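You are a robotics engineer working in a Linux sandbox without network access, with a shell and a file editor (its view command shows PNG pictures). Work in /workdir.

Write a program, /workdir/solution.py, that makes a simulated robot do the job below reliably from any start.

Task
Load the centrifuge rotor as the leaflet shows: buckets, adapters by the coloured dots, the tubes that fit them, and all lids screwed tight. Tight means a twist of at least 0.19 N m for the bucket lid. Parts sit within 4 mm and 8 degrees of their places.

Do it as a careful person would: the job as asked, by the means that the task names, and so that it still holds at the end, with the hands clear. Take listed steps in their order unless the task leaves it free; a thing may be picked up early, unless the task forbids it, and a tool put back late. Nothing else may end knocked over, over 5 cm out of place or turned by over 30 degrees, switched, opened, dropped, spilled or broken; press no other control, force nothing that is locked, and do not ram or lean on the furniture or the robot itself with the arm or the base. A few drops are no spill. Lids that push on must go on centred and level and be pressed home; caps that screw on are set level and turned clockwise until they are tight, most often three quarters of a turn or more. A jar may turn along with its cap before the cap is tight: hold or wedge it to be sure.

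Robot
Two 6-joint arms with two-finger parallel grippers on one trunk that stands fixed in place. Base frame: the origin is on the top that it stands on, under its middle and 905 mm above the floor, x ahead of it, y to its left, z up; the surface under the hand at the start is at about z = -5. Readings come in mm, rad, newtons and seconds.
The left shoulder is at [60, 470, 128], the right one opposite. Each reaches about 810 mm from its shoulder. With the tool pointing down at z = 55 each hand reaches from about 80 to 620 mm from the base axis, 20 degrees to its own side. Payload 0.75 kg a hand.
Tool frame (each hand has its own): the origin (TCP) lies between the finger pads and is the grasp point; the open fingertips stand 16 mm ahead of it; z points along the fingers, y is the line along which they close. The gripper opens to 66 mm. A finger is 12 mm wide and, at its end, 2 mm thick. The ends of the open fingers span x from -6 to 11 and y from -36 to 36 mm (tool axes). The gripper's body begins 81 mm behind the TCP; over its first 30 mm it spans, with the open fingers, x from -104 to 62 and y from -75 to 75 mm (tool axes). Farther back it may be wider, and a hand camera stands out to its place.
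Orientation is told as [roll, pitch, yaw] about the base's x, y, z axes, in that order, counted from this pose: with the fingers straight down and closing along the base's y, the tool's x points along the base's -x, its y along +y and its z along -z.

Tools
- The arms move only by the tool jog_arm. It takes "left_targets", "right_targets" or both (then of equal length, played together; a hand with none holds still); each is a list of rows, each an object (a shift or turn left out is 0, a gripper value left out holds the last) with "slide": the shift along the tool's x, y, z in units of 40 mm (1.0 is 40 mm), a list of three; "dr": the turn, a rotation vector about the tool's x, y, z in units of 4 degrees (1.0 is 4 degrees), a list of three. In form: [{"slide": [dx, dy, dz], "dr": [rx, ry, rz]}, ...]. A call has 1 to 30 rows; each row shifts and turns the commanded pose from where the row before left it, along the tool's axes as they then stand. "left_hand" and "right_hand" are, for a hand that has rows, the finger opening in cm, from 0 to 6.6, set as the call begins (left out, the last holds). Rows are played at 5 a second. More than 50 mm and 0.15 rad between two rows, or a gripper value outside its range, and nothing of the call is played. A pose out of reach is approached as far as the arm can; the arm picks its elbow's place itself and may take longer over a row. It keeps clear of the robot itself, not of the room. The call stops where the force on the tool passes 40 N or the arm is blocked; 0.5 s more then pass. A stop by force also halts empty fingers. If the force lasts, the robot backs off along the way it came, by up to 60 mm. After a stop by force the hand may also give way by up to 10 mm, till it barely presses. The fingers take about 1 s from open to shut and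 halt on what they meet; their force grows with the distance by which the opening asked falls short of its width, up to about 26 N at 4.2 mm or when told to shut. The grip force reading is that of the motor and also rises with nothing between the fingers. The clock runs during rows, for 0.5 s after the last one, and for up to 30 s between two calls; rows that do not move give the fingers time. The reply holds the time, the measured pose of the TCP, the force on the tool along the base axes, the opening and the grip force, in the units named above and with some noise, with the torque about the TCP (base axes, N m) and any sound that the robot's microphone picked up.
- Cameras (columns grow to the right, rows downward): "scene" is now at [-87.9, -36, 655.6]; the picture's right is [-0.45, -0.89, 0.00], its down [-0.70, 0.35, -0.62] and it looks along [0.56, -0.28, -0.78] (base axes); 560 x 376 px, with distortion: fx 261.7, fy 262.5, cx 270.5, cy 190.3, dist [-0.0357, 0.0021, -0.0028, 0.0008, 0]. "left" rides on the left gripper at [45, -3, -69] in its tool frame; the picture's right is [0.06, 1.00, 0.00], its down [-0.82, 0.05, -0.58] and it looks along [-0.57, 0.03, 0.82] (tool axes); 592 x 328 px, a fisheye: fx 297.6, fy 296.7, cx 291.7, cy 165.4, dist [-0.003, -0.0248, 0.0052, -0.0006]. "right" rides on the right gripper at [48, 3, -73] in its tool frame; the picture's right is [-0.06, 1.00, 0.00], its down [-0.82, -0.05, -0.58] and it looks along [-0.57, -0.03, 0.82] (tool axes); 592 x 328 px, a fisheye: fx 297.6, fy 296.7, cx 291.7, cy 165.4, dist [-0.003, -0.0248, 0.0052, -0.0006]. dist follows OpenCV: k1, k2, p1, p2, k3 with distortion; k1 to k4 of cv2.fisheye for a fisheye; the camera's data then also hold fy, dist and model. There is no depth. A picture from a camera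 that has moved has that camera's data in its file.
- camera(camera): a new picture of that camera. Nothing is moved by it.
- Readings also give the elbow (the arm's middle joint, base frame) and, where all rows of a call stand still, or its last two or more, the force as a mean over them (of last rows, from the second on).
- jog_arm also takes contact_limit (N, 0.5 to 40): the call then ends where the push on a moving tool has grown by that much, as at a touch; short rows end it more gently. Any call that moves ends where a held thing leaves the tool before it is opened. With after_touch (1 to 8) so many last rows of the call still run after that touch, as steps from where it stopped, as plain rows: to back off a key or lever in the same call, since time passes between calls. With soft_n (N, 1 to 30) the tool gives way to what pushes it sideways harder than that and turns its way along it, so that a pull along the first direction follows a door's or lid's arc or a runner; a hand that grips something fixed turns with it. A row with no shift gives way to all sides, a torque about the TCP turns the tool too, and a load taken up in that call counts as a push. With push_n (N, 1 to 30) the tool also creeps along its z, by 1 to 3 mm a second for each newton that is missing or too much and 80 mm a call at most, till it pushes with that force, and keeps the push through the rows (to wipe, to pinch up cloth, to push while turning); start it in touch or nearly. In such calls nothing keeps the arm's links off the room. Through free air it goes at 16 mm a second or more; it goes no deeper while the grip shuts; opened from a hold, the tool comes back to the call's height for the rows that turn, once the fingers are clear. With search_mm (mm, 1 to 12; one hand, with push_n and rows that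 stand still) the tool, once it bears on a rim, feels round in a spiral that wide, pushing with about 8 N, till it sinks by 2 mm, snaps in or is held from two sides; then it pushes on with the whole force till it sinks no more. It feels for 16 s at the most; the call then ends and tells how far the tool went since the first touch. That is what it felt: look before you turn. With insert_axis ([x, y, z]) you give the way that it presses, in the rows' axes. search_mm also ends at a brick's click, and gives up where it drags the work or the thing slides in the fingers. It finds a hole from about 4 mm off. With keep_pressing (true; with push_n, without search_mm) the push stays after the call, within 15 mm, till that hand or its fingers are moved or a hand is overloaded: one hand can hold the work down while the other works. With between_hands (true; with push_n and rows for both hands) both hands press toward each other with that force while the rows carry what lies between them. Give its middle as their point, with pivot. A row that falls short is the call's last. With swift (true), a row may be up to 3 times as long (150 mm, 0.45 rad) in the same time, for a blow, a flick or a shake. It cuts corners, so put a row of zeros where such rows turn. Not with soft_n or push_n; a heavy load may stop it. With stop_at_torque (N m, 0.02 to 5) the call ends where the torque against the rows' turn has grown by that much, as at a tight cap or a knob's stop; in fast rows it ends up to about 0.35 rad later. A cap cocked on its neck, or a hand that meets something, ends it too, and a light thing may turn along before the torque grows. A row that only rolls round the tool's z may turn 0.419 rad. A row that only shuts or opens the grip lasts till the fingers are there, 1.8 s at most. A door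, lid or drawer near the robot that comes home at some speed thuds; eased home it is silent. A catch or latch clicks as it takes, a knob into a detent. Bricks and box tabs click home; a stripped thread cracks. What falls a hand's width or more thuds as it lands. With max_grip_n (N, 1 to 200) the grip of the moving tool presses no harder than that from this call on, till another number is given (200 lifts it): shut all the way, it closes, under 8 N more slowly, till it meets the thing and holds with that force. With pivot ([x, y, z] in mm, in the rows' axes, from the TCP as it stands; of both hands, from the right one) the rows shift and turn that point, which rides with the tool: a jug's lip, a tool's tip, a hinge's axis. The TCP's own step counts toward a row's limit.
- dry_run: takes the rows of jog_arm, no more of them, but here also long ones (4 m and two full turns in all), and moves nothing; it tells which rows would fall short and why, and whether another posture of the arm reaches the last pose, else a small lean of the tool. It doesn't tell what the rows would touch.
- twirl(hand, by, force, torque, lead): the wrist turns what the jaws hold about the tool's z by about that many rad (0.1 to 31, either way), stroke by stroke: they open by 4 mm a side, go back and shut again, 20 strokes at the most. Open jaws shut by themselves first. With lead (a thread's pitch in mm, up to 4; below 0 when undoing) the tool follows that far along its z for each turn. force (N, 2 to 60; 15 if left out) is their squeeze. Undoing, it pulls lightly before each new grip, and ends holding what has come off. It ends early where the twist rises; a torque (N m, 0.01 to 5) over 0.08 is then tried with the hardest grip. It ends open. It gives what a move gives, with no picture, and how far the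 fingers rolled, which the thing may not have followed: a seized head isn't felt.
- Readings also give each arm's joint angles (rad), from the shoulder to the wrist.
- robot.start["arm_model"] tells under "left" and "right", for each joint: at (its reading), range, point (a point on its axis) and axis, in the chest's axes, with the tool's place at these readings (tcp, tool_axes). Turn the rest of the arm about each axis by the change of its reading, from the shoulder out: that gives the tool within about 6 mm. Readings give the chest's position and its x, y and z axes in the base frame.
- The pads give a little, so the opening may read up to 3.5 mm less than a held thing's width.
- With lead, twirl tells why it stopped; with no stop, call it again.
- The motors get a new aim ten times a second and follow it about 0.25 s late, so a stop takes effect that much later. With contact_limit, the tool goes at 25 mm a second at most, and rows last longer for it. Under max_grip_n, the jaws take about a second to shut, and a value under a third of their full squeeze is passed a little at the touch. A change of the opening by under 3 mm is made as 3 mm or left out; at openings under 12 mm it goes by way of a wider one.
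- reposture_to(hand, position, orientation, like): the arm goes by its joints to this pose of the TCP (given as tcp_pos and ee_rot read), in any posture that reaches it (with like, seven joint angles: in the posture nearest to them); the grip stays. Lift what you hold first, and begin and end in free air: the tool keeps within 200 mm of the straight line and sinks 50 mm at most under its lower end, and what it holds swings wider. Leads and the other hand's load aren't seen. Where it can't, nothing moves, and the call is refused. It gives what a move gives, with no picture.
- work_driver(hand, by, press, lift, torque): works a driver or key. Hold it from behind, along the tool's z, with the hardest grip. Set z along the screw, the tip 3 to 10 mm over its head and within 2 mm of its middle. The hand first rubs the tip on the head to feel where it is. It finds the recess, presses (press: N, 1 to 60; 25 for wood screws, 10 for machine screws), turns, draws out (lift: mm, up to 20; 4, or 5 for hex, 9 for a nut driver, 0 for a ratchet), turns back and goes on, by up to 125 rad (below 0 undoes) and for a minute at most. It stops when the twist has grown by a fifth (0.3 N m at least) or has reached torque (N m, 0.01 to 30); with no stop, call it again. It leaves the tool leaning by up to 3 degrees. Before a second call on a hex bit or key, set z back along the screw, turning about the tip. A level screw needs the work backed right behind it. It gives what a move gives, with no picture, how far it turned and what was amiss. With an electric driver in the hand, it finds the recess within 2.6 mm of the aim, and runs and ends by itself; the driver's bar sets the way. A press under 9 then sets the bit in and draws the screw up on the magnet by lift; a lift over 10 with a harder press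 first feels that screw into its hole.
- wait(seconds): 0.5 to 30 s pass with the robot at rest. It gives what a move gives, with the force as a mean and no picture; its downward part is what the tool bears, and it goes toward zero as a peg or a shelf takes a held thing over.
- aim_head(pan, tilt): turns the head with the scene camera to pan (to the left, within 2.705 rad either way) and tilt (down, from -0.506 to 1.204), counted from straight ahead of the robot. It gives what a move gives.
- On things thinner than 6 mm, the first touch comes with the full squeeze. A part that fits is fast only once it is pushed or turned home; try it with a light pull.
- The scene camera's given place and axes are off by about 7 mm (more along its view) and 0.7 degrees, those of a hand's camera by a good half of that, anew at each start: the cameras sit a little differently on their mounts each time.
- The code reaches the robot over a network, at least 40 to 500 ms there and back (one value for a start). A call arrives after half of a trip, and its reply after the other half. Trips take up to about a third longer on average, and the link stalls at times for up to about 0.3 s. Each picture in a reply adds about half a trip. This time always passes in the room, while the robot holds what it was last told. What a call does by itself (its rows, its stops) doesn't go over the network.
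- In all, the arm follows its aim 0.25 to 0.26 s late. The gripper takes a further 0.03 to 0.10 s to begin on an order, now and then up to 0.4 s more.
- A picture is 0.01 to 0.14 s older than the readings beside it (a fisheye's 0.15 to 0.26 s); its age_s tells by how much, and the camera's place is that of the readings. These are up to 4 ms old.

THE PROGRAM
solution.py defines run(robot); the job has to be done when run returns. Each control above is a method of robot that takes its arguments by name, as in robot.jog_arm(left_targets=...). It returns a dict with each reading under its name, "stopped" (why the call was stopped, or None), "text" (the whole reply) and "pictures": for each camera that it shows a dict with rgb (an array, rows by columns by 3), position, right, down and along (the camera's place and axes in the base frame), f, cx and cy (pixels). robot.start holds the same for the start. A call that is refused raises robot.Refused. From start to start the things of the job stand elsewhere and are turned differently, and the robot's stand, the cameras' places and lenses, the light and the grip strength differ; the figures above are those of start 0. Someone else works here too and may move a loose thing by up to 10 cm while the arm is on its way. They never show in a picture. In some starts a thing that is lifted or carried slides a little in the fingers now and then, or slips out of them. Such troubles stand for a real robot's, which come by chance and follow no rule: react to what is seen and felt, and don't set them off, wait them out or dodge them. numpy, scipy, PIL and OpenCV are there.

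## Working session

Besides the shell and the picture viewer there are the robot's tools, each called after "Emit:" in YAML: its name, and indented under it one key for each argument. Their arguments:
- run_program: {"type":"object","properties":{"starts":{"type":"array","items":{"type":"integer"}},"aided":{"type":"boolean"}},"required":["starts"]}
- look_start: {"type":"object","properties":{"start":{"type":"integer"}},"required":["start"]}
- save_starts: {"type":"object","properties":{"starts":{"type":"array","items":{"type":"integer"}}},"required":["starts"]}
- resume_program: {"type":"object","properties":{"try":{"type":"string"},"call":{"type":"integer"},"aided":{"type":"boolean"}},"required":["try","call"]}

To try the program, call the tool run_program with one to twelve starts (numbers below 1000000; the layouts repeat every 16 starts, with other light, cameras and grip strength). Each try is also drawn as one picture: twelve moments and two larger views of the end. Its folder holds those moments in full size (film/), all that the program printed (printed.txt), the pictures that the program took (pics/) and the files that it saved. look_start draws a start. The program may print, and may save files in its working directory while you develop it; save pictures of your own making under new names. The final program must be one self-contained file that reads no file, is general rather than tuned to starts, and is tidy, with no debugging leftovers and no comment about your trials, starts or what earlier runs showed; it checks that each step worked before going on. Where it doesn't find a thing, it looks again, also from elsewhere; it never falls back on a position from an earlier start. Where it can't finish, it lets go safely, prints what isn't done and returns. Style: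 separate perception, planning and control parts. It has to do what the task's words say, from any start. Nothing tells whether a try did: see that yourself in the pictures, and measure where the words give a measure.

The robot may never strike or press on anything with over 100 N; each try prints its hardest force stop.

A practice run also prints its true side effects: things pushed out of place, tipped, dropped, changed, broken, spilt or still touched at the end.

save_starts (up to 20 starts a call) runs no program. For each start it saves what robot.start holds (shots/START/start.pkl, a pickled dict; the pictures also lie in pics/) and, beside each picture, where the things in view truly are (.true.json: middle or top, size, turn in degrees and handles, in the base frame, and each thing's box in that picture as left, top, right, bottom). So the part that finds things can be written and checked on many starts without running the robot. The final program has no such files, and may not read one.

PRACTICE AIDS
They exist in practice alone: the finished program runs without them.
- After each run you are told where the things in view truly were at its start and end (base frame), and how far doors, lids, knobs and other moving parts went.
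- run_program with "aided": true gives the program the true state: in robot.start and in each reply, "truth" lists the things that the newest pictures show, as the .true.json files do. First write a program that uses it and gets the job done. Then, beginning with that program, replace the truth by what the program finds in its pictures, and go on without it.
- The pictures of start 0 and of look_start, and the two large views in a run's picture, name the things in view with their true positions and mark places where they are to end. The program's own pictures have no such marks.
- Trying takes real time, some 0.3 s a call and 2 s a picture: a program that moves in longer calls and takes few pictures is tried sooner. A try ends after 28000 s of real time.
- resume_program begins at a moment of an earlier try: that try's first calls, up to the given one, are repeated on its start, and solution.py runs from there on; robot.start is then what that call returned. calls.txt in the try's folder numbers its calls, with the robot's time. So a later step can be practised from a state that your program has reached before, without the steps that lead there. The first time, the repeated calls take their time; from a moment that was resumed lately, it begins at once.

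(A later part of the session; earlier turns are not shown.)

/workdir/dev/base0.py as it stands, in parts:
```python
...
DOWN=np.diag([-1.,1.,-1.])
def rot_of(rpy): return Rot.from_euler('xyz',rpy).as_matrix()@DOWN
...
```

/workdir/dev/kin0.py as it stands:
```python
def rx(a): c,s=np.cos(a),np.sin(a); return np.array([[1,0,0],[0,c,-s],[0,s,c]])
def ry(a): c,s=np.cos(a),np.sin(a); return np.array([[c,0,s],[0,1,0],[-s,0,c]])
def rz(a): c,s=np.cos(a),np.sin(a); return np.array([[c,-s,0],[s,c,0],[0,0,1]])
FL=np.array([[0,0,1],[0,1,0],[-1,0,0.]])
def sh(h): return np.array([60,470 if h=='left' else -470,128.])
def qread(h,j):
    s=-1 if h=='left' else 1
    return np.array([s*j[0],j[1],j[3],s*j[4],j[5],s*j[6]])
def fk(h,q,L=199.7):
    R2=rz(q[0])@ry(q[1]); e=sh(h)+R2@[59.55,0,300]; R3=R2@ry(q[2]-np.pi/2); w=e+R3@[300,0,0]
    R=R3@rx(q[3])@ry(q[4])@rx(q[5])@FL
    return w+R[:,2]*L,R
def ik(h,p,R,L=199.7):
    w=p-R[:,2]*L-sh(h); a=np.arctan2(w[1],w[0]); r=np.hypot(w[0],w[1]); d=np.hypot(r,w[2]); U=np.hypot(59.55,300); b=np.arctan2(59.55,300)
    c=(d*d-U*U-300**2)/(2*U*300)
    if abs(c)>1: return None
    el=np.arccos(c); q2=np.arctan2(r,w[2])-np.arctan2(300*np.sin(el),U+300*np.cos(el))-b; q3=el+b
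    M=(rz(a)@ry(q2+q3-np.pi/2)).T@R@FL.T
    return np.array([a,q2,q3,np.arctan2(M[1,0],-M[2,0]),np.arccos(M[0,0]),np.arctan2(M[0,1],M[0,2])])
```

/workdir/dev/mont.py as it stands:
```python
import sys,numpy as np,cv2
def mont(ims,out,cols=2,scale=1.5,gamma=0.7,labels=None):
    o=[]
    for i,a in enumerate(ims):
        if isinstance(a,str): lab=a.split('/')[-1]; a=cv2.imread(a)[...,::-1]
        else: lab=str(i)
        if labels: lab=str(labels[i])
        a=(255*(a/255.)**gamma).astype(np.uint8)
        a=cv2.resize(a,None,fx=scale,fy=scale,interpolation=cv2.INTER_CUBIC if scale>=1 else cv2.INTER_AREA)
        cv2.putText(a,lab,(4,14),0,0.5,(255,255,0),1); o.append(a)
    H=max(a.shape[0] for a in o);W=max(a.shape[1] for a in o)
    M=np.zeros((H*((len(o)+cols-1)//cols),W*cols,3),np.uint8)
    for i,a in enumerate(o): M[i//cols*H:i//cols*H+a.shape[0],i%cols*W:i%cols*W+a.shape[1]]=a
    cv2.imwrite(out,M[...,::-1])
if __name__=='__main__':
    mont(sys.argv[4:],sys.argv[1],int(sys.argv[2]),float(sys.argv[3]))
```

```bash
cd /workdir; python3 -c "import matplotlib" ; cat > tmp/c.py <<'E'
exec(open('dev/base0.py').read());exec(open('dev/kin0.py').read())
def jac(h,q):
    p,R=fk(h,q); J=np.zeros((6,6))
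    for i in range(6):
        d=q.copy(); d[i]+=1e-5; p2,R2=fk(h,d); J[:3,i]=(p2-p)/1e-2; J[3:,i]=Rot.from_matrix(R2@R.T).as_rotvec()/1e-5
    return J
L=pickle.load(open('runs/004_start0/log.pkl','rb'))
qo=None;co=None
last=None
for i,e in enumerate(L['log']):
    r=e['reply']
    b=[t for t in r['truth'] if t['name']=='rotor bucket' and abs(t['centre'][0]-381)<3]
    if b and b[0]!=last: print('##',i,e['name'],b[0]['centre'],b[0]['yaw']); last=b[0]
    if 'cmd' not in e: continue
    h,p,R=e['cmd']
    if h!='right': continue
    if L['log'][min(i+1,len(L['log'])-1)]['name']=='wait': r2=L['log'][i+1]['reply']
    else: r2=r
    q0=ik(h,np.array(r[h+'_tcp_pos']),rot_of(r[h+'_ee_rot']))
    r=r2
    q=ik(h,np.array(r[h+'_tcp_pos']),rot_of(r[h+'_ee_rot'])); qc=ik(h,p,R)
    tau=jac(h,q).T@np.r_[r[h+'_wrist_force'],r[h+'_wrist_torque']]
    if qo is not None and (i%2==0 or e['tag']): print(i,e['tag'][:1],((q-qo)*1000).round().astype(int),((q-qc)*1000).round().astype(int),tau.round(2),(r[h+'_tcp_pos']-p).round(1))
    qo=q
E
python3 tmp/c.py
```

```text
## 0 jog_arm [382.0, 26.0, 38.0] 5.0
## 120 jog_arm [381.0, 22.0, 38.0] -6.0
184  [ 646  274 -233   -5  -47  646] [ -2 -20  18  -1   0  -1] [-0.    0.77  3.41  0.06  1.97 -0.03] [-3.3 -5.   0.6]
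196  [-144 -251   91    8 -312 1139] [ 4 24 -7 -3  5 -1] [ 0.27 -0.61 -4.31  0.29 -2.31 -0.  ] [ 0.3  2.7 -5.9]
200  [-378  117  -87  228  246 -822] [  2 -11   5  -5  -4   3] [0.37 0.34 3.36 0.   1.63 0.09] [-0.6 -1.1  2.2]
206  [-318  416 -197  270  189  374] [  4 -14   9  -4  -9  -5] [ 0.62  0.17  3.26 -0.17  1.74  0.  ] [-1.1 -0.2  1.8]
212  [  7 -85 214   4 -51 720] [ 0 26 -7 -3  2  2] [-0.34  0.07 -4.14 -0.26 -2.45  0.04] [ 2.   0.7 -6.4]
218  [-205 -199  379  145 -361 -137] [ 5 17 -4 -5 -2  7] [ 0.31 -0.01 -3.81 -0.07 -2.22 -0.03] [ 1.6  1.5 -3.6]
224  [-349 -383  468   13  -90  498] [ 1 17 -2  1  0 -4] [ 0.55  0.4  -3.13  0.03 -1.81  0.01] [ 1.1  1.1 -3. ]
230  [ 160   85  -97  -86 -245 -184] [ 3 -7  7 -5  4  7] [-1.13  0.57  3.52  0.3   2.78  0.03] [-1.6 -2.   1.4]
234  [-173 -263  548  193 -169 1277] [  7  28 -10  -8   7  -4] [ 0.77  0.09 -3.95 -0.06 -2.42  0.  ] [ 1.   2.3 -5.8]
238  [-152  176 -312  104  274  -98] [  1 -11   9  -3  -8  -4] [0.   0.49 3.84 0.07 2.05 0.06] [-0.7 -1.   1.4]
244  [  55 -192  448 -113 -520 1291] [-2 22 -8  2  3 -5] [ 0.03  0.23 -3.7   0.07 -2.33  0.01] [ 1.7  1.  -5.1]
250  [ -23   31 -339  129  303 -453] [ 4 -9  7 -7 -2  6] [ 0.87  0.73  3.89 -0.47  2.03  0.03] [-1.8 -1.1  1.1]
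256  [  72   47   80  -97  -18 -367] [-2 -8 -7  1  4  0] [-0.43 -1.19 -1.26  0.11  0.16  0.01] [1.2 0.  4.8]
262  [ 248  539 -323 -196  -35  716] [  2 -11   8  -1  -5   2] [-0.23  0.38  2.84  0.06  1.59 -0.05] [-1.3 -0.9  1.5]
268  [-257  172 -367  240  262 -692] [ -1 -11  10   1  -6  -2] [ 0.24  0.47  3.61 -0.14  1.9   0.04] [-1.4 -1.   1.1]
274  [ -2 -24 -44  -5  72  17] [  3  15  15   0 -11   1] [ 0.21  2.    1.42  0.04 -0.48  0.02] [-1.7 -0.3 -8.7]
276  [-3  3 -4  0  2 -1] [-12  -6  17  18  -6 -11] [0.25 0.37 3.27 0.1  1.3  0.03] [-1.4  2.4 -3.2]
282  [ 169  497 -478  -48  360  195] [  0 -13  12  -5  -7   0] [-0.72  0.69  4.08  0.08  1.95  0.02] [-0.4 -2.6  0.8]
288  [ 162  152 -329   -1  268  494] [ 0 -9  3 -6 -4  3] [ 0.57  0.62  3.74 -0.58  1.9   0.05] [ 0.1 -1.1  1.9]
294  [  1 -34 -46 -32  77  55] [ -2  18  13   8 -10  -6] [-0.52  2.19  1.43 -0.37 -0.44  0.08] [-0.9 -0.4 -9.5]
296  [ 2  3 -6 -2  3 -3] [ -1 -12  15  -4 -10   4] [ 0.38  1.51  4.69 -0.17  2.86  0.03] [-0.3 -2.2  1. ]
302  [-632  -32  -64  603  152 -697] [ -3 -15  15   4  -8  -7] [ 0.67  0.27  3.28 -0.39  1.79  0.01] [-2.5 -1.3  0.4]
308  [  40 -173   25   52   72   77] [ 1 16 -2 -5 -6  0] [-0.14  0.07 -3.44 -0.23 -2.51 -0.02] [ 2.5  2.1 -3.3]
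312  [ -21  491 -535    6  134  -30] [  3 -17  19  -4  -9   3] [ 0.25  0.91  4.03  0.18  2.28 -0.02] [-2.4 -2.6  0.8]
313 s [-1  5 -9  0  4  1] [  5 -14  14  -4  -6   7] [-0.03  0.83  4.02  0.08  2.28  0.01] [-2.7 -1.5  1.5]
314 s [-1  3 -3 -1  1  0] [  7 -14  15  -4  -7  10] [0.26 0.87 3.93 0.23 2.26 0.06] [-3.2 -1.2  1.1]
315 s [-4  5 -8  1  1 -4] [  6 -12  11  -3  -7   9] [0.19 1.01 4.1  0.19 2.25 0.02] [-2.5 -0.6  1.4]
316 s [-4  4 -4  0  0 -4] [  4 -11  12  -3  -8   7] [ 0.05  1.27  4.42  0.08  2.39 -0.01] [-1.9 -0.7  0.9]
317 s [-3  3 -5  0  3 -3] [  4 -12  11  -3  -7   7] [0.33 1.37 4.69 0.25 2.53 0.02] [-2.  -0.8  1.4]
318 s [ 0  4 -4 -1  1  0] [  7 -10  11  -4  -6  10] [-0.1   1.28  4.46  0.07  2.43  0.07] [-2.7 -0.2  0.9]
319 s [-4  1 -3  1  0 -4] [  6 -12  12  -3  -7   9] [0.26 1.33 4.54 0.19 2.43 0.02] [-2.6 -0.5  1.3]
320 s [-3  3 -6  0  3 -4] [  5 -12  10  -3  -6   8] [0.42 0.94 3.93 0.32 2.17 0.05] [-2.4 -0.5  1.7]
321 s [0 0 0 0 0 0] [ 2 -8  6 -3 -5  4] [ 0.58 -0.3   0.7   0.33  0.68  0.02] [-0.8 -0.5  1.6]
322 s [1 0 0 0 0 2] [ 0 -6  2 -3 -4  3] [-0.25 -0.17  0.65 -0.04  0.61  0.02] [ 0.4 -0.4  1.6]
323 s [ 4  0  1  0 -1  4] [ 1 -3 -1 -3 -4  4] [-0.2  -1.41 -1.89 -0.06 -0.49 -0.05] [0.7 0.4 1.4]
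324 s [ 3  1  2 -1  2  4] [ 1  1 -3 -4 -1  5] [-0.17 -1.13 -2.12  0.   -0.75 -0.01] [0.8 0.6 0.5]
325 s [ 2 -1  6  2 -2  3] [ 0  3 -2 -2 -2  4] [-0.16 -1.05 -2.6  -0.   -1.1  -0.05] [ 0.9  0.6 -0.9]
326 s [ 3  0  1 -1  0  3] [ 0  7 -5 -3 -1  4] [-0.01 -0.77 -2.84  0.09 -1.59 -0.  ] [ 1.5  1.  -1.4]
327 s [3 0 2 0 1 3] [ 0 10 -7 -3  1  4] [-0.29 -0.71 -2.77 -0.11 -1.45 -0.02] [ 1.8  1.3 -2. ]
328 s [ 2 -1  8  1 -1  1] [-1 13 -4 -2  1  2] [ 0.1  -0.77 -3.3   0.15 -1.81 -0.03] [ 1.7  0.7 -4. ]
329 s [ 3  1 -1  0  0  3] [ 0 10  1 -2 -1  3] [ 0.04 -0.25 -1.54  0.1  -0.87  0.01] [ 0.9  0.2 -4.1]
330 s [1 0 0 0 0 1] [-2  6  6 -2 -2  1] [-0.12  0.59  0.67 -0.01  0.2  -0.03] [ 0.7 -1.1 -4. ]
331 s [3 0 0 0 0 3] [-1  1 11 -2 -3  2] [-0.37  1.29  2.88 -0.11  1.36 -0.03] [-0.4 -1.9 -3.9]
332 s [ 2  0 -5 -1  0  2] [-1 -3 12 -3 -5  2] [-0.07  1.31  3.81  0.08  2.   -0.01] [-0.2 -2.1 -2.3]
333 s [ 2  0 -5 -1  1  4] [-1 -7 12 -4 -5  3] [ 0.16  1.44  4.15  0.18  2.1  -0.02] [-0.4 -2.4 -0.7]
334 s [ 2  0 -4  1 -1  2] [ -1 -11  14  -2  -8   3] [-0.16  0.84  4.09  0.01  2.39 -0.06] [-0.6 -2.3  0.5]
335 s [  3   5 -10  -2   4   3] [  0 -10   9  -4  -5   4] [ 0.04  1.35  4.48  0.13  2.41 -0.04] [-0.2 -1.8  1.4]
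336 s [ 2  2 -1  0 -1  2] [ -1 -12  14  -4  -8   3] [-0.27  1.37  4.26 -0.03  2.26 -0.01] [-0.4 -2.4  0.8]
337 s [ 1  1 -4  0  3  1] [ 3 -7  5 -4 -4  7] [ 0.24 -0.37  0.94  0.2   0.88 -0.03] [-0.6 -0.4  1.5]
338 s [0 0 0 0 0 0] [ 5 -3 -1 -4 -3  9] [-0.09 -0.67 -0.6   0.04 -0.09  0.01] [-0.6  1.1  1.5]
339 s [-2 -1  2  0 -1 -2] [ 5  0 -4 -4 -2  9] [ 0.22 -1.59 -2.62  0.2  -0.98  0.01] [-0.2  1.9  1.2]
340 s [-2  1  4  0  0 -4] [ 6  5 -5 -4 -1  8] [ 0.18 -0.96 -2.53  0.17 -1.22  0.02] [-0.2  2.3 -0.4]
341 s [-2  0  6  1  0 -2] [ 6  9 -5 -3  0  8] [-0.04 -1.04 -3.18  0.07 -1.61  0.02] [-0.4  2.4 -2. ]
342 s [-2  1  6 -1 -2 -1] [ 6 14 -5 -4  0  9] [ 0.2  -1.06 -3.36  0.22 -1.67  0.03] [-0.2  2.7 -4. ]
343 s [-4  0  7 -1 -1 -4] [ 4 17 -3 -4  0  7] [ 0.12 -0.38 -3.76  0.17 -2.35  0.02] [ 0.5  2.  -6.1]
344 s [-2  0  3  0  0 -2] [ 4 22 -6 -4  1  8] [ 0.28 -0.57 -3.94  0.22 -2.36  0.06] [ 0.9  2.5 -7. ]
345 s [0 1 1 0 1 0] [ 4 23 -1 -3 -2  8] [ 0.46  0.77 -2.61  0.34 -2.43  0.04] [ 0.7  2.2 -9. ]
346 s [ 0 -1  1  0  0  0] [ 4 22  5 -3 -8  8] [ 0.28  0.96 -1.98  0.25 -2.21  0.02] [  0.6   2.  -10.5]
347 s [ 0  0  0 -1  6 -1] [ 4 23 10 -4 -7  7] [ 0.29  2.7   1.96  0.26 -0.22  0.06] [ -0.1   1.1 -11.9]
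348 s [ 0  1 -5  0  7  1] [ 4 24  9 -4 -5  8] [-0.14  1.97  1.37  0.05 -0.33  0.03] [ -0.3   1.1 -12.4]
349 s [ 0 -1 -1  0  2  0] [ 4 23 13 -4 -8  8] [ 0.03  2.18  1.43  0.1  -0.36  0.03] [ -0.5   0.8 -13.1]
350 s [ 0  0 -5 -1  5 -1] [ 4 23 14 -4 -7  7] [-0.05  2.57  1.45  0.05 -0.59 -0.  ] [ -0.4   0.6 -13.2]
351 s [ 0  1 -9  1  7  1] [ 3 24  9 -3 -6  7] [ 0.25  2.63  1.66  0.17 -0.46  0.02] [  0.    1.3 -12.4]
352 s [ 0  0 -4  0  4  0] [ 3 24 10 -3 -7  7] [-0.02  2.45  1.75  0.1  -0.32  0.03] [  0.    1.3 -12.7]
353 s [ 0  0 -1  0  1  0] [ 3 24  5 -3 -1  7] [ 0.05  2.05  0.54  0.12 -0.72  0.03] [  0.    1.3 -11. ]
354 s [ 1 -1  1 -1 -5  1] [ 4 23  1 -4 -1  8] [ 0.4   0.06 -2.67  0.28 -1.79  0.03] [ 0.4  1.8 -9.5]
355 s [ 0  1 -2  0 -1  0] [ 4 24 -5 -5  3  8] [ 0.07 -0.32 -4.27  0.11 -2.74  0.04] [ 0.9  2.3 -8. ]
356 s [ 0  0  4  1 -5 -1] [ 3 24 -6 -3  3  8] [ 0.56 -0.51 -4.02  0.32 -2.51  0.04] [ 1.   2.5 -7.6]
357 s [ 1  0  8  0 -7  1] [ 4 23 -3 -3  0  8] [-0.03 -0.32 -3.98  0.08 -2.55  0.03] [ 0.6  2.5 -8.2]
358 s [ 0  0  2  0 -4  0] [ 4 22 -6 -4  1  8] [ 0.21 -0.15 -3.72  0.21 -2.44  0.05] [ 1.   2.7 -7.1]
359 s [ 0  2  4  0 -3  0] [ 4 24 -7 -3  3  8] [ 0.58 -0.41 -4.2   0.4  -2.63  0.05] [ 0.9  2.5 -7.5]
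360 s [ 0 -2 10  0 -9  0] [ 4 22 -1 -3 -1  8] [ 0.08 -0.17 -3.81  0.12 -2.49  0.03] [ 0.5  2.  -8.4]
362  [-657 -321  249    9   50 -656] [ -1   5   4   5 -10   2] [ 0.09  0.37 -2.94  0.09 -2.17  0.07] [ 2.2  1.2 -2.1]Traceback (most recent call last):
  File "<string>", line 1, in <module>
    import matplotlib
ModuleNotFoundError: No module named 'matplotlib'
```

```bash
cd /workdir; cat > tmp/c.py <<'E'
import sys; sys.path.insert(0,'dev')
from base0 import *
from mont import mont
L=pickle.load(open('runs/004_start8/log.pkl','rb'))
F=[(i,e) for i,e in enumerate(L['log']) if e['tag']=='fingers' and e['args']['camera']=='right']
print([L['log'][i-1]['reply']['right_grip_width'] for i,e in F],[L['log'][i-1]['reply']['right_grasp_force'] for i,e in F])
ims=[e['reply']['pictures']['right']['rgb'] for i,e in F]
mont([ims[4],ims[1],ims[2],ims[3]],'tmp/a.png',2,1.6,0.5)
E
python3 tmp/c.py
```

```text
[52.0, 40.0, 20.0, 0.0, 65.9] [0.0, 0.0, 0.1, 24.8, 0.1]
```

View /workdir/tmp/a.png

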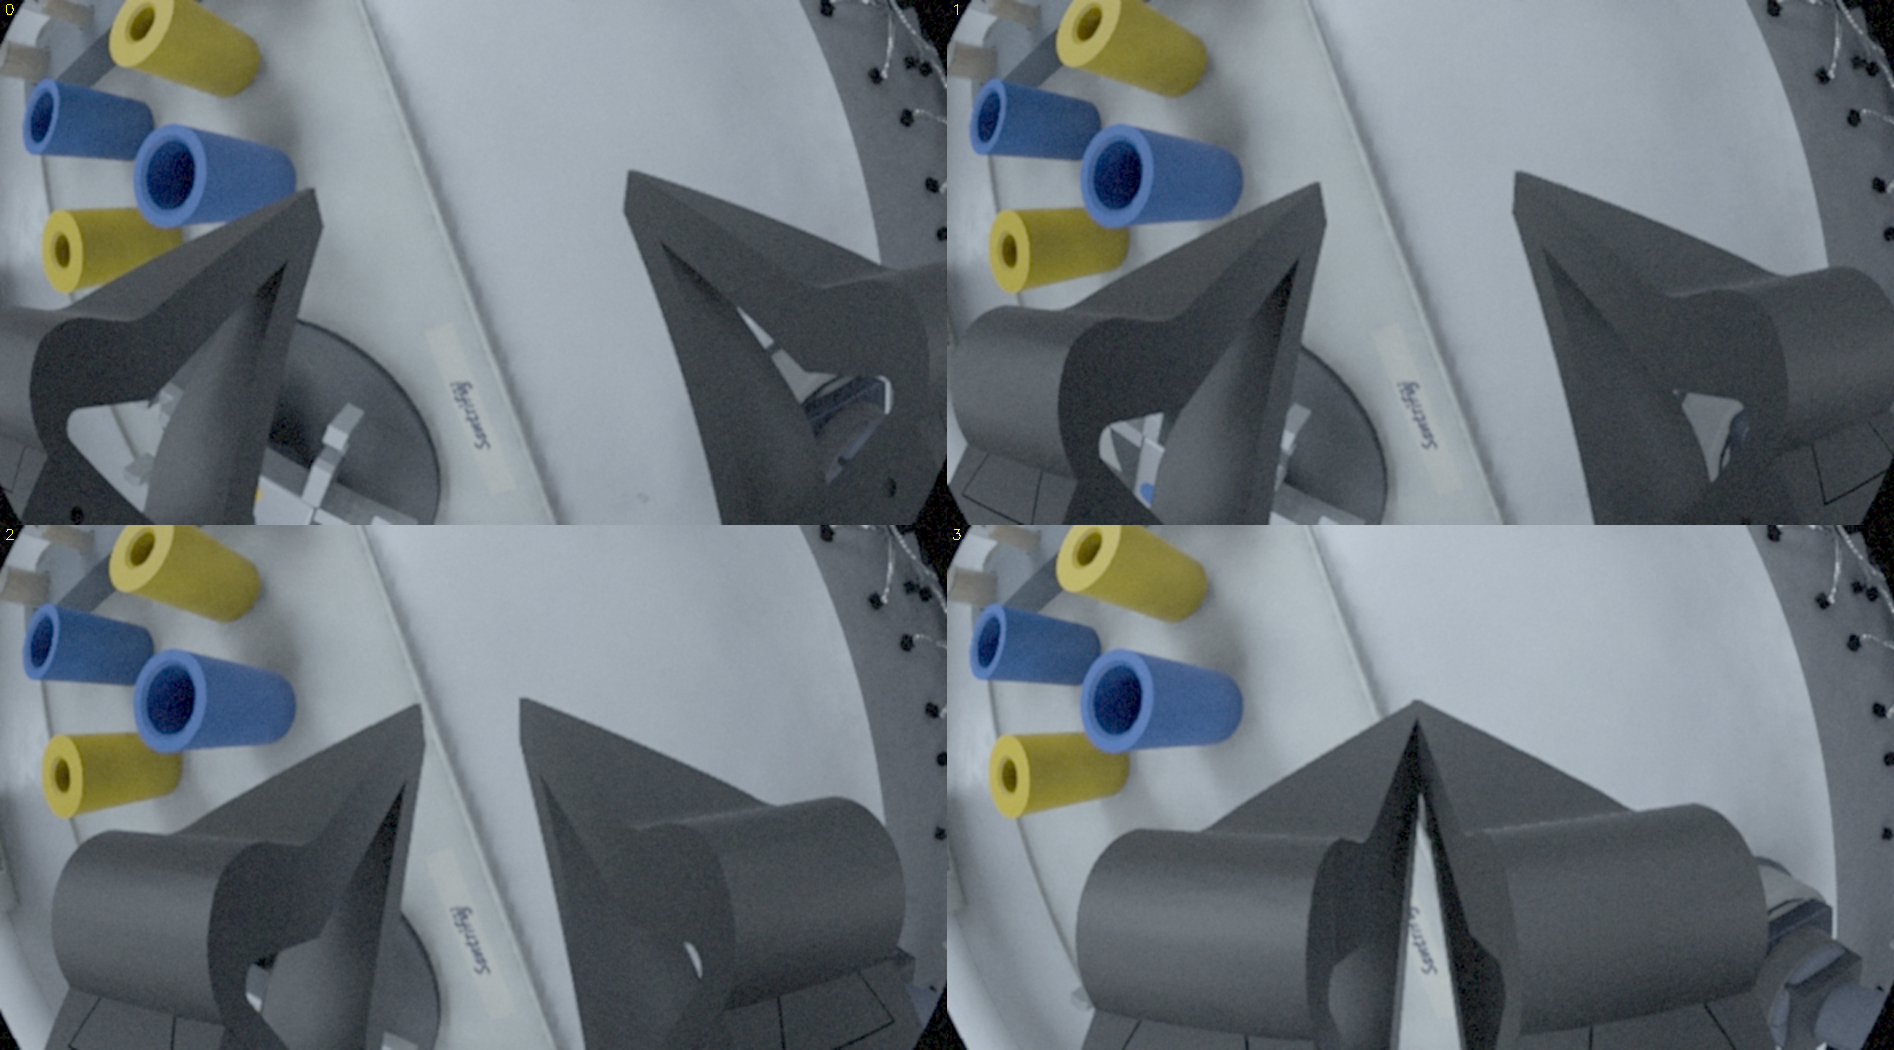

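```bash
cd /workdir; cat > dev/v0.py <<'E'
import numpy as np, cv2, pickle, sys, time
from scipy.spatial.transform import Rotation as Rot
from scipy.optimize import least_squares
from base0 import rot_of, DOWN
exec(open('/workdir/dev/kin0.py').read())
from mont import mont
np.set_printoptions(precision=3,suppress=True,linewidth=220)
def pose(R=np.eye(3),t=(0,0,0)):
    T=np.eye(4);T[:3,:3]=R;T[:3,3]=t;return T
def inv(T): return pose(T[:3,:3].T,-T[:3,:3].T@T[:3,3])
def app(T,P): return np.asarray(P,float)@T[:3,:3].T+T[:3,3]
def turn(v): return cv2.Rodrigues(np.asarray(v,float))[0]
def nudge(v): return pose(turn(v[3:]),v[:3])
class Lens:
    def __init__(s,p):
        s.f=np.array([p['f'],p.get('fy',p['f'])]);s.c=np.array([p['cx'],p['cy']]);s.k=np.array(p['dist']);s.fish=p['model']=='fisheye'
    def project(s,P):
        k=s.k
        if s.fish:
            r=np.hypot(P[...,0],P[...,1])+1e-9;th=np.arctan2(r,P[...,2]);t2=np.minimum(th*th,2.2)
            uv=P[...,:2]*(th*(1+t2*(k[0]+t2*(k[1]+t2*(k[2]+t2*k[3]))))/r)[...,None]
        else:
            z=np.maximum(P[...,2],1);x,y=P[...,0]/z,P[...,1]/z;r2=np.minimum(x*x+y*y,4);g=1+r2*(k[0]+r2*(k[1]+r2*k[4]))
            uv=np.stack([x*g+2*k[2]*x*y+k[3]*(r2+2*x*x),y*g+k[2]*(r2+2*y*y)+2*k[3]*x*y],-1)
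        return uv*s.f+s.c
    def rays(s,px):
        px=np.asarray(px,float);uv=(px-s.c)/s.f
        for _ in range(12):
            if s.fish:
                th=np.linalg.norm(uv,axis=-1,keepdims=True)+1e-9;d=np.concatenate([uv/th*np.sin(th),np.cos(th)],-1)
            else: d=np.concatenate([uv,np.ones(uv.shape[:-1]+(1,))],-1)
            uv=uv+(px-s.project(d*100))/s.f
        return d/np.linalg.norm(d,axis=-1,keepdims=True)
def campose(p):
    R=np.array([p['right'],p['down'],p['along']]).T;u,_,v=np.linalg.svd(R);return pose(u@v,p['position'])
def sample(img,px):
    sh_=px.shape[:-1];m=px.reshape(-1,sh_[-1],2).astype(np.float32)
    return cv2.remap(img,m,None,cv2.INTER_LINEAR,borderMode=cv2.BORDER_REPLICATE).reshape(sh_+img.shape[2:])
def find_edges(img,px,n,reach,cue):
    """cue: (N,3) signed colour direction, zero rows = any"""
    st=np.arange(-reach-1,reach+1.01,0.5);t=np.stack([-n[:,1],n[:,0]],1)
    pr=sum(sample(img,px[:,None]+n[:,None]*st[None,:,None]+t[:,None]*a) for a in(-1.5,-.5,.5,1.5))/4
    g=(pr[:,3:]-pr[:,:-3])/1.5;sm=(st[3:]+st[:-3])/2
    s=np.where(cue.any(1)[:,None],np.einsum('nkc,nc->nk',g,cue),np.linalg.norm(g,axis=2))
    pk=(s[:,1:-1]>=s[:,:-2])&(s[:,1:-1]>s[:,2:])&(s[:,1:-1]>0)
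    sc=np.where(pk,s[:,1:-1]*np.exp(-.5*(sm[1:-1]/(0.7*reach))**2),0);j=sc.argmax(1)+1;i=np.arange(len(px))
    a,b,c=s[i,j-1],s[i,j],s[i,j+1]
    return sm[j]+0.25*np.clip((a-c)/np.minimum(a-2*b+c,-1e-9),-1,1),np.where(sc.max(1)>0,b,0)
GREY=np.ones(3)/3**.5
MOUNT={'left':pose(np.array([[.06,.998,0],[-.8168,.0491,-.5747],[-.574,.0345,.818]]).T,[47.3,-2.45,-72.4]),'right':pose(np.array([[-.06,.998,0],[-.8168,-.0491,-.5747],[-.574,-.0345,.818]]).T,[46.8,2.4,-73.6])}
for T in MOUNT.values(): u,_,v=np.linalg.svd(T[:3,:3]);T[:3,:3]=u@v
def draw(rgb,sets,scale=2,gamma=.6):
    a=cv2.resize((255*(rgb/255.)**gamma).astype(np.uint8),None,fx=scale,fy=scale,interpolation=cv2.INTER_CUBIC)
    for px,col in sets:
        for p in px:
            if np.all(np.abs(p)<2000): cv2.circle(a,tuple(np.round(((p+.5)*scale-.5)*16).astype(int).tolist()),14,col,-1,cv2.LINE_AA,4)
    return a
E
cat > dev/fitfing.py <<'E'
from v0 import *
sets=[]
for s in (0,6,8):
    L=pickle.load(open(f'runs/004_start{s}/log.pkl','rb'))
    for h in('left','right'):
        sets.append(dict(s=s,h=h,v=[(e['reply']['pictures'][h],L['log'][i-1]['reply'][h+'_grip_width']) for i,e in enumerate(L['log']) if e['tag']=='fingers' and e['args']['camera']==h and L['log'][i-1]['reply'][h+'_grip_width']>5]))
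for s in [1,2,3,4,5,7,10,11,12,13,14,15]:
    d=pickle.load(open(f'shots/{s}/start.pkl','rb'))
    for h in('left','right'): sets.append(dict(s=s,h=h,v=[(d['pictures'][h],d[h+'_grip_width'])]))
lens=Lens(sets[0]['v'][0][0])
M=MOUNT['right']
def tri(a,b,w):
    ra,rb=(lens.rays(np.array([a,b])/1.6)@M[:3,:3].T)
    na,nb=ra/np.hypot(ra[0],ra[2]),rb/np.hypot(rb[0],rb[2]);k=w/(na[1]-nb[1]);return M[:3,3]+k*na,M[:3,3]+k*nb
print(tri((630,170),(313,188),66),tri((624,210),(322,228),66),tri((715,490),(250,523),69))
# params: A(x,z) B(x,z) dy0, C(x,dy) at z=-40, E dy at the tip, D(x,dy) at z=-20
g=np.array([6,15,-6,15,0,-11,1.5,1.5,12,18.])
def curves(g,w):
    A=np.array([g[0],g[4],g[1]]);B=np.array([g[2],g[4],g[3]]);C=np.array([g[5],g[6],-40]);E=np.array([g[0],g[7],g[1]]);D=np.array([g[8],g[9],-20])
    P=[];Tn=[];S=[]
    for sg in(1,-1):
        for a,b,u in((D,E,np.linspace(.15,.95,20)),(A,B,np.linspace(.2,.8,6)),(B,C,np.linspace(.05,.9,24))):
            P.append((a+u[:,None]*(b-a)+[0,w/2,0])*[1,sg,1]);Tn.append(np.tile((b-a)/np.linalg.norm(b-a)*[1,sg,1]*sg,(len(u),1)))
    return np.vstack(P),np.vstack(Tn)
def proj(P,Tn,Mt):
    I=inv(Mt);px=lens.project(app(I,P));t=lens.project(app(I,P+.1*Tn))-px;t/=np.linalg.norm(t,axis=1)[:,None];return px,np.stack([-t[:,1],t[:,0]],1)
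def mnt(S,m): M=MOUNT[S['h']];return pose(turn(m[3:])@M[:3,:3],M[:3,3]+m[:3])
def coarse(S,g):
    grid=np.stack(np.meshgrid(*[np.arange(-9,9.1,.75)]*3),-1).reshape(-1,3);sc=0
    for p,w in S['v']:
        im=np.log(cv2.GaussianBlur(p['rgb'].astype(np.float32).mean(2),(0,0),1.5)+10);P,Tn=curves(g,w);M=MOUNT[S['h']];_,n=proj(P,Tn,M)
        px=lens.project(app(inv(M),P[None]-grid[:,None]));sc=sc+np.clip(sample(im,px+2.5*n)-sample(im,px-2.5*n),0,.6).mean(1)
    return np.r_[grid[sc.argmax()],0,0,0]
for it in range(7):
    use=sets[:6] if it<3 else sets
    if it in(0,3):
        for S in use:S['m']=coarse(S,g)
    for S in use:
        S['e']=[]
        for p,w in S['v']:
            px,n=proj(*curves(g,w),mnt(S,S['m']));o,s=find_edges(cv2.GaussianBlur(p['rgb'].astype(np.float32),(0,0),.7),px,n,[20,8,4,6,3,2,2][it],np.tile(GREY,(len(px),1)))
            S['e'].append((px+o[:,None]*n,n,np.clip((s-6)/15,0,1)*(px[:,1]<322),w))
    def res(x):
        r=[];g=x[:10];cv={}
        for k,S in enumerate(use):
            m=x[10+6*k:16+6*k];I=inv(mnt(S,m))
            for q,n,wt,w in S['e']:
                if w not in cv: cv[w]=curves(g,w)[0]
                r.append(((lens.project(app(I,cv[w]))-q)*n).sum(1)*wt/.4)
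            r.append(m/[3,3,3,.005,.005,.005]*.7)
        return np.concatenate(r)
    o=least_squares(res,np.r_[g,np.concatenate([S['m'] for S in use])],loss='soft_l1',x_scale='jac',max_nfev=12);g=o.x[:10]
    for k,S in enumerate(use):S['m']=o.x[10+6*k:16+6*k]
    print(it,g,np.median(np.abs(o.fun))*.4)
for S in sets:print(S['s'],S['h'],S['m'][:3].round(1),np.degrees(S['m'][3:]).round(2))
for h in('left','right'):
    m=np.array([S['m'] for S in sets if S['h']==h]);print(h,m.mean(0),m.std(0))
pickle.dump({(S['s'],S['h']):mnt(S,S['m']) for S in sets},open('tmp/mounts.pkl','wb'))
mont([draw(S['v'][j][0]['rgb'],[(proj(*curves(g,S['v'][j][1]),mnt(S,S['m']))[0],(255,0,0))],1.5) for S,j in((sets[0],0),(sets[5],2),(sets[7],0),(sets[12],0))],'tmp/a.png',2,1,1)
E
export PYTHONPATH=dev; time python3 dev/fitfing.py
```

```text
Traceback (most recent call last):
  File "/workdir/dev/fitfing.py", line 1, in <module>
    from v0 import *
  File "/workdir/dev/v0.py", line 1, in <module>
    import numpy as np, cv2, pickle, sys, time
ModuleNotFoundError: No module named 'cv2'

real	0m0.083s
user	0m0.128s
sys	0m0.008s
```

View /workdir/tmp/a.png

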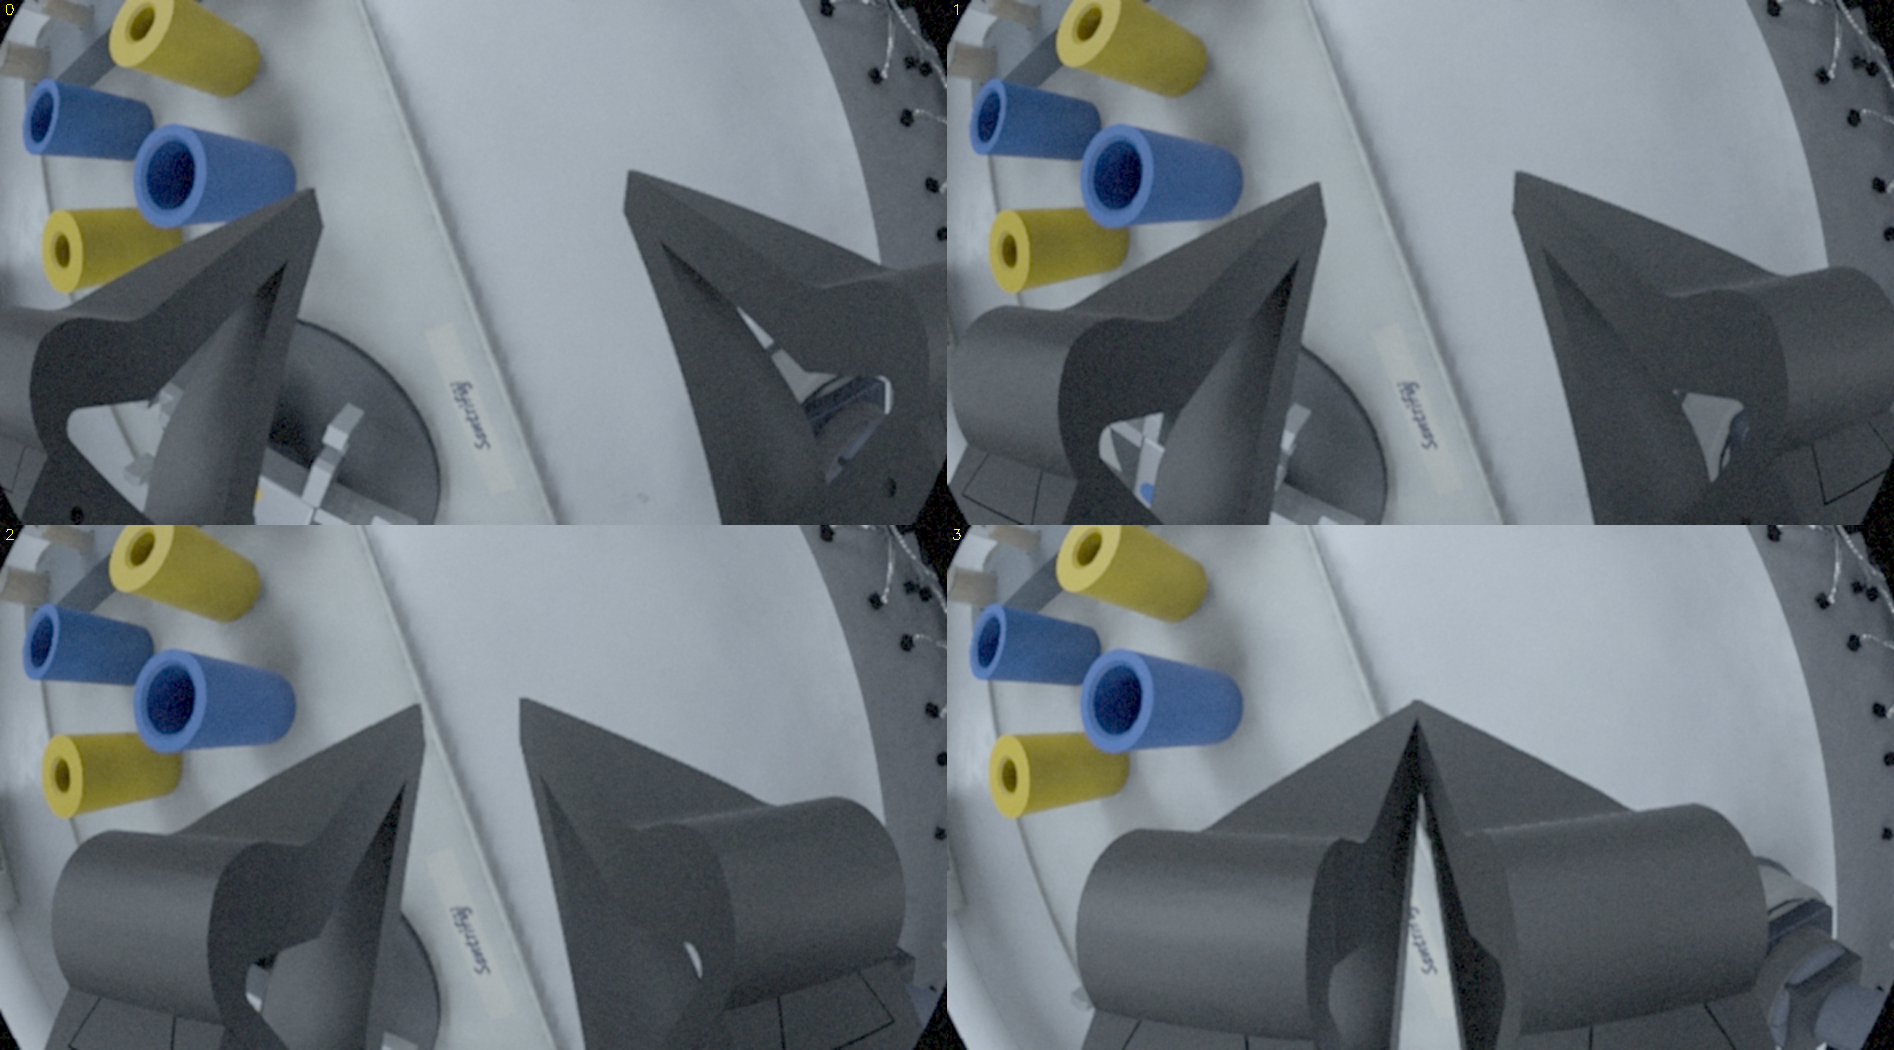

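```bash
cd /workdir; time python3 dev/fitfing.py
```

```text
(array([ 7.451, 33.78 , 13.682]), array([  7.22 , -32.22 ,  13.577])) (array([-2.24 , 33.568, 14.046]), array([ -2.723, -32.432,  13.773])) (array([-15.299,  35.132, -45.819]), array([-16.327, -33.868, -48.242]))
0 [  7.203  20.066  -2.792  20.063  -0.05  -19.706   4.714   1.797  15.028  19.477] 0.08271126971900566
1 [  7.173  20.164  -2.627  20.191  -0.079 -24.524   6.013   1.913  15.089  19.549] 0.07597765930419731
2 [  7.142  18.081  -2.664  18.115  -0.078 -24.11    5.896   1.926  14.654  18.675] 0.07575571648786522
3 [  7.11   18.285  -2.725  18.587  -0.089 -24.102   5.82    1.884  14.65   18.75 ] 0.11216550631924359
4 [  7.585  16.871  -2.208  16.903  -0.072 -23.069   5.75    1.972  14.928  18.098] 0.06900624885534533
5 [  7.581  16.054  -2.22   16.078  -0.07  -22.776   5.663   1.948  14.743  17.759] 0.06912021309241552
6 [  7.581  16.001  -2.218  16.025  -0.071 -22.752   5.656   1.953  14.74   17.719] 0.06933786919594263
0 left [ 7.4 -0.4 -7. ] [-0.04  0.11 -0.17]
0 right [ 3.3 -4.5 -7.5] [-0.2  -0.45 -0.15]
6 left [-5.6 -3.5 -1.4] [-0.48 -0.09 -0.11]
6 right [ 0.1  2.5 -1.6] [ 0.34 -0.06 -0.14]
8 left [-2.2 -4.8  2.8] [-0.44  0.21 -0.37]
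8 right [ 0.8 -0.3  1.6] [ 0.06 -0.17  0.13]
1 left [-2.  -2.2  0.4] [-0.34  0.28  0.01]
1 right [-4.8  5.3  8.1] [0.1  0.34 0.41]
2 left [-6.6 -0.9  2.2] [-0.2   0.25 -0.31]
2 right [ 0.4 -4.  -1.8] [ 0.34 -0.65  0.16]
3 left [-2.6 -2.7  1.9] [ 0.06  0.07 -0.2 ]
3 right [4.6 2.7 2.1] [ 0.42  0.39 -0.17]
4 left [-5.7 -1.4  3.4] [-0.35 -0.52 -0.27]
4 right [ 1.9  2.5 -6.2] [0.22 0.12 0.04]
5 left [-0.5  0.7  4.4] [-0.41  0.05 -0.12]
5 right [-5.5  0.1  4.4] [ 0.09 -0.5   0.14]
7 left [0.7 3.8 1.5] [-0.47  0.22  0.55]
7 right [1.6 5.6 3.4] [-0.06  0.07  0.08]
10 left [-3.3 -1.3  6.7] [-0.31  0.17  0.4 ]
10 right [ 5.3 -0.5 -3.1] [0.43 0.34 0.34]
11 left [ 1.2 -1.1  6.5] [-0.39 -0.21 -0.24]
11 right [-2.7  3.2  1.3] [ 0.07  0.33 -0.21]
12 left [ 1.3 -5.  -3.9] [-0.27  0.04 -0.2 ]
12 right [-2.1  0.3 -1.9] [-0.19  0.16  0.25]
13 left [ 0.1 -0.9 -8.2] [ 0.04 -0.23 -0.26]
13 right [ 1.6  3.  -0.9] [ 0.18  0.21 -0.11]
14 left [ 1.9  1.7 -2.5] [ 0.22 -0.39 -0.28]
14 right [ 2.2  1.9 -3.4] [ 0.07 -0.01  0.12]
15 left [ 2.9 -0.8 -2. ] [-0.18 -0.6  -0.4 ]
15 right [ 2.3  0.6 -1.2] [ 0.14 -0.23  0.11]
left [-0.863 -1.244  0.328 -0.004 -0.001 -0.002] [3.588 2.216 4.308 0.004 0.005 0.005]
right [ 0.612  1.215 -0.436  0.002 -0.     0.001] [3.043 2.786 3.903 0.003 0.006 0.003]
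real	0m29.432s
user	0m36.806s
sys	0m0.919s
```

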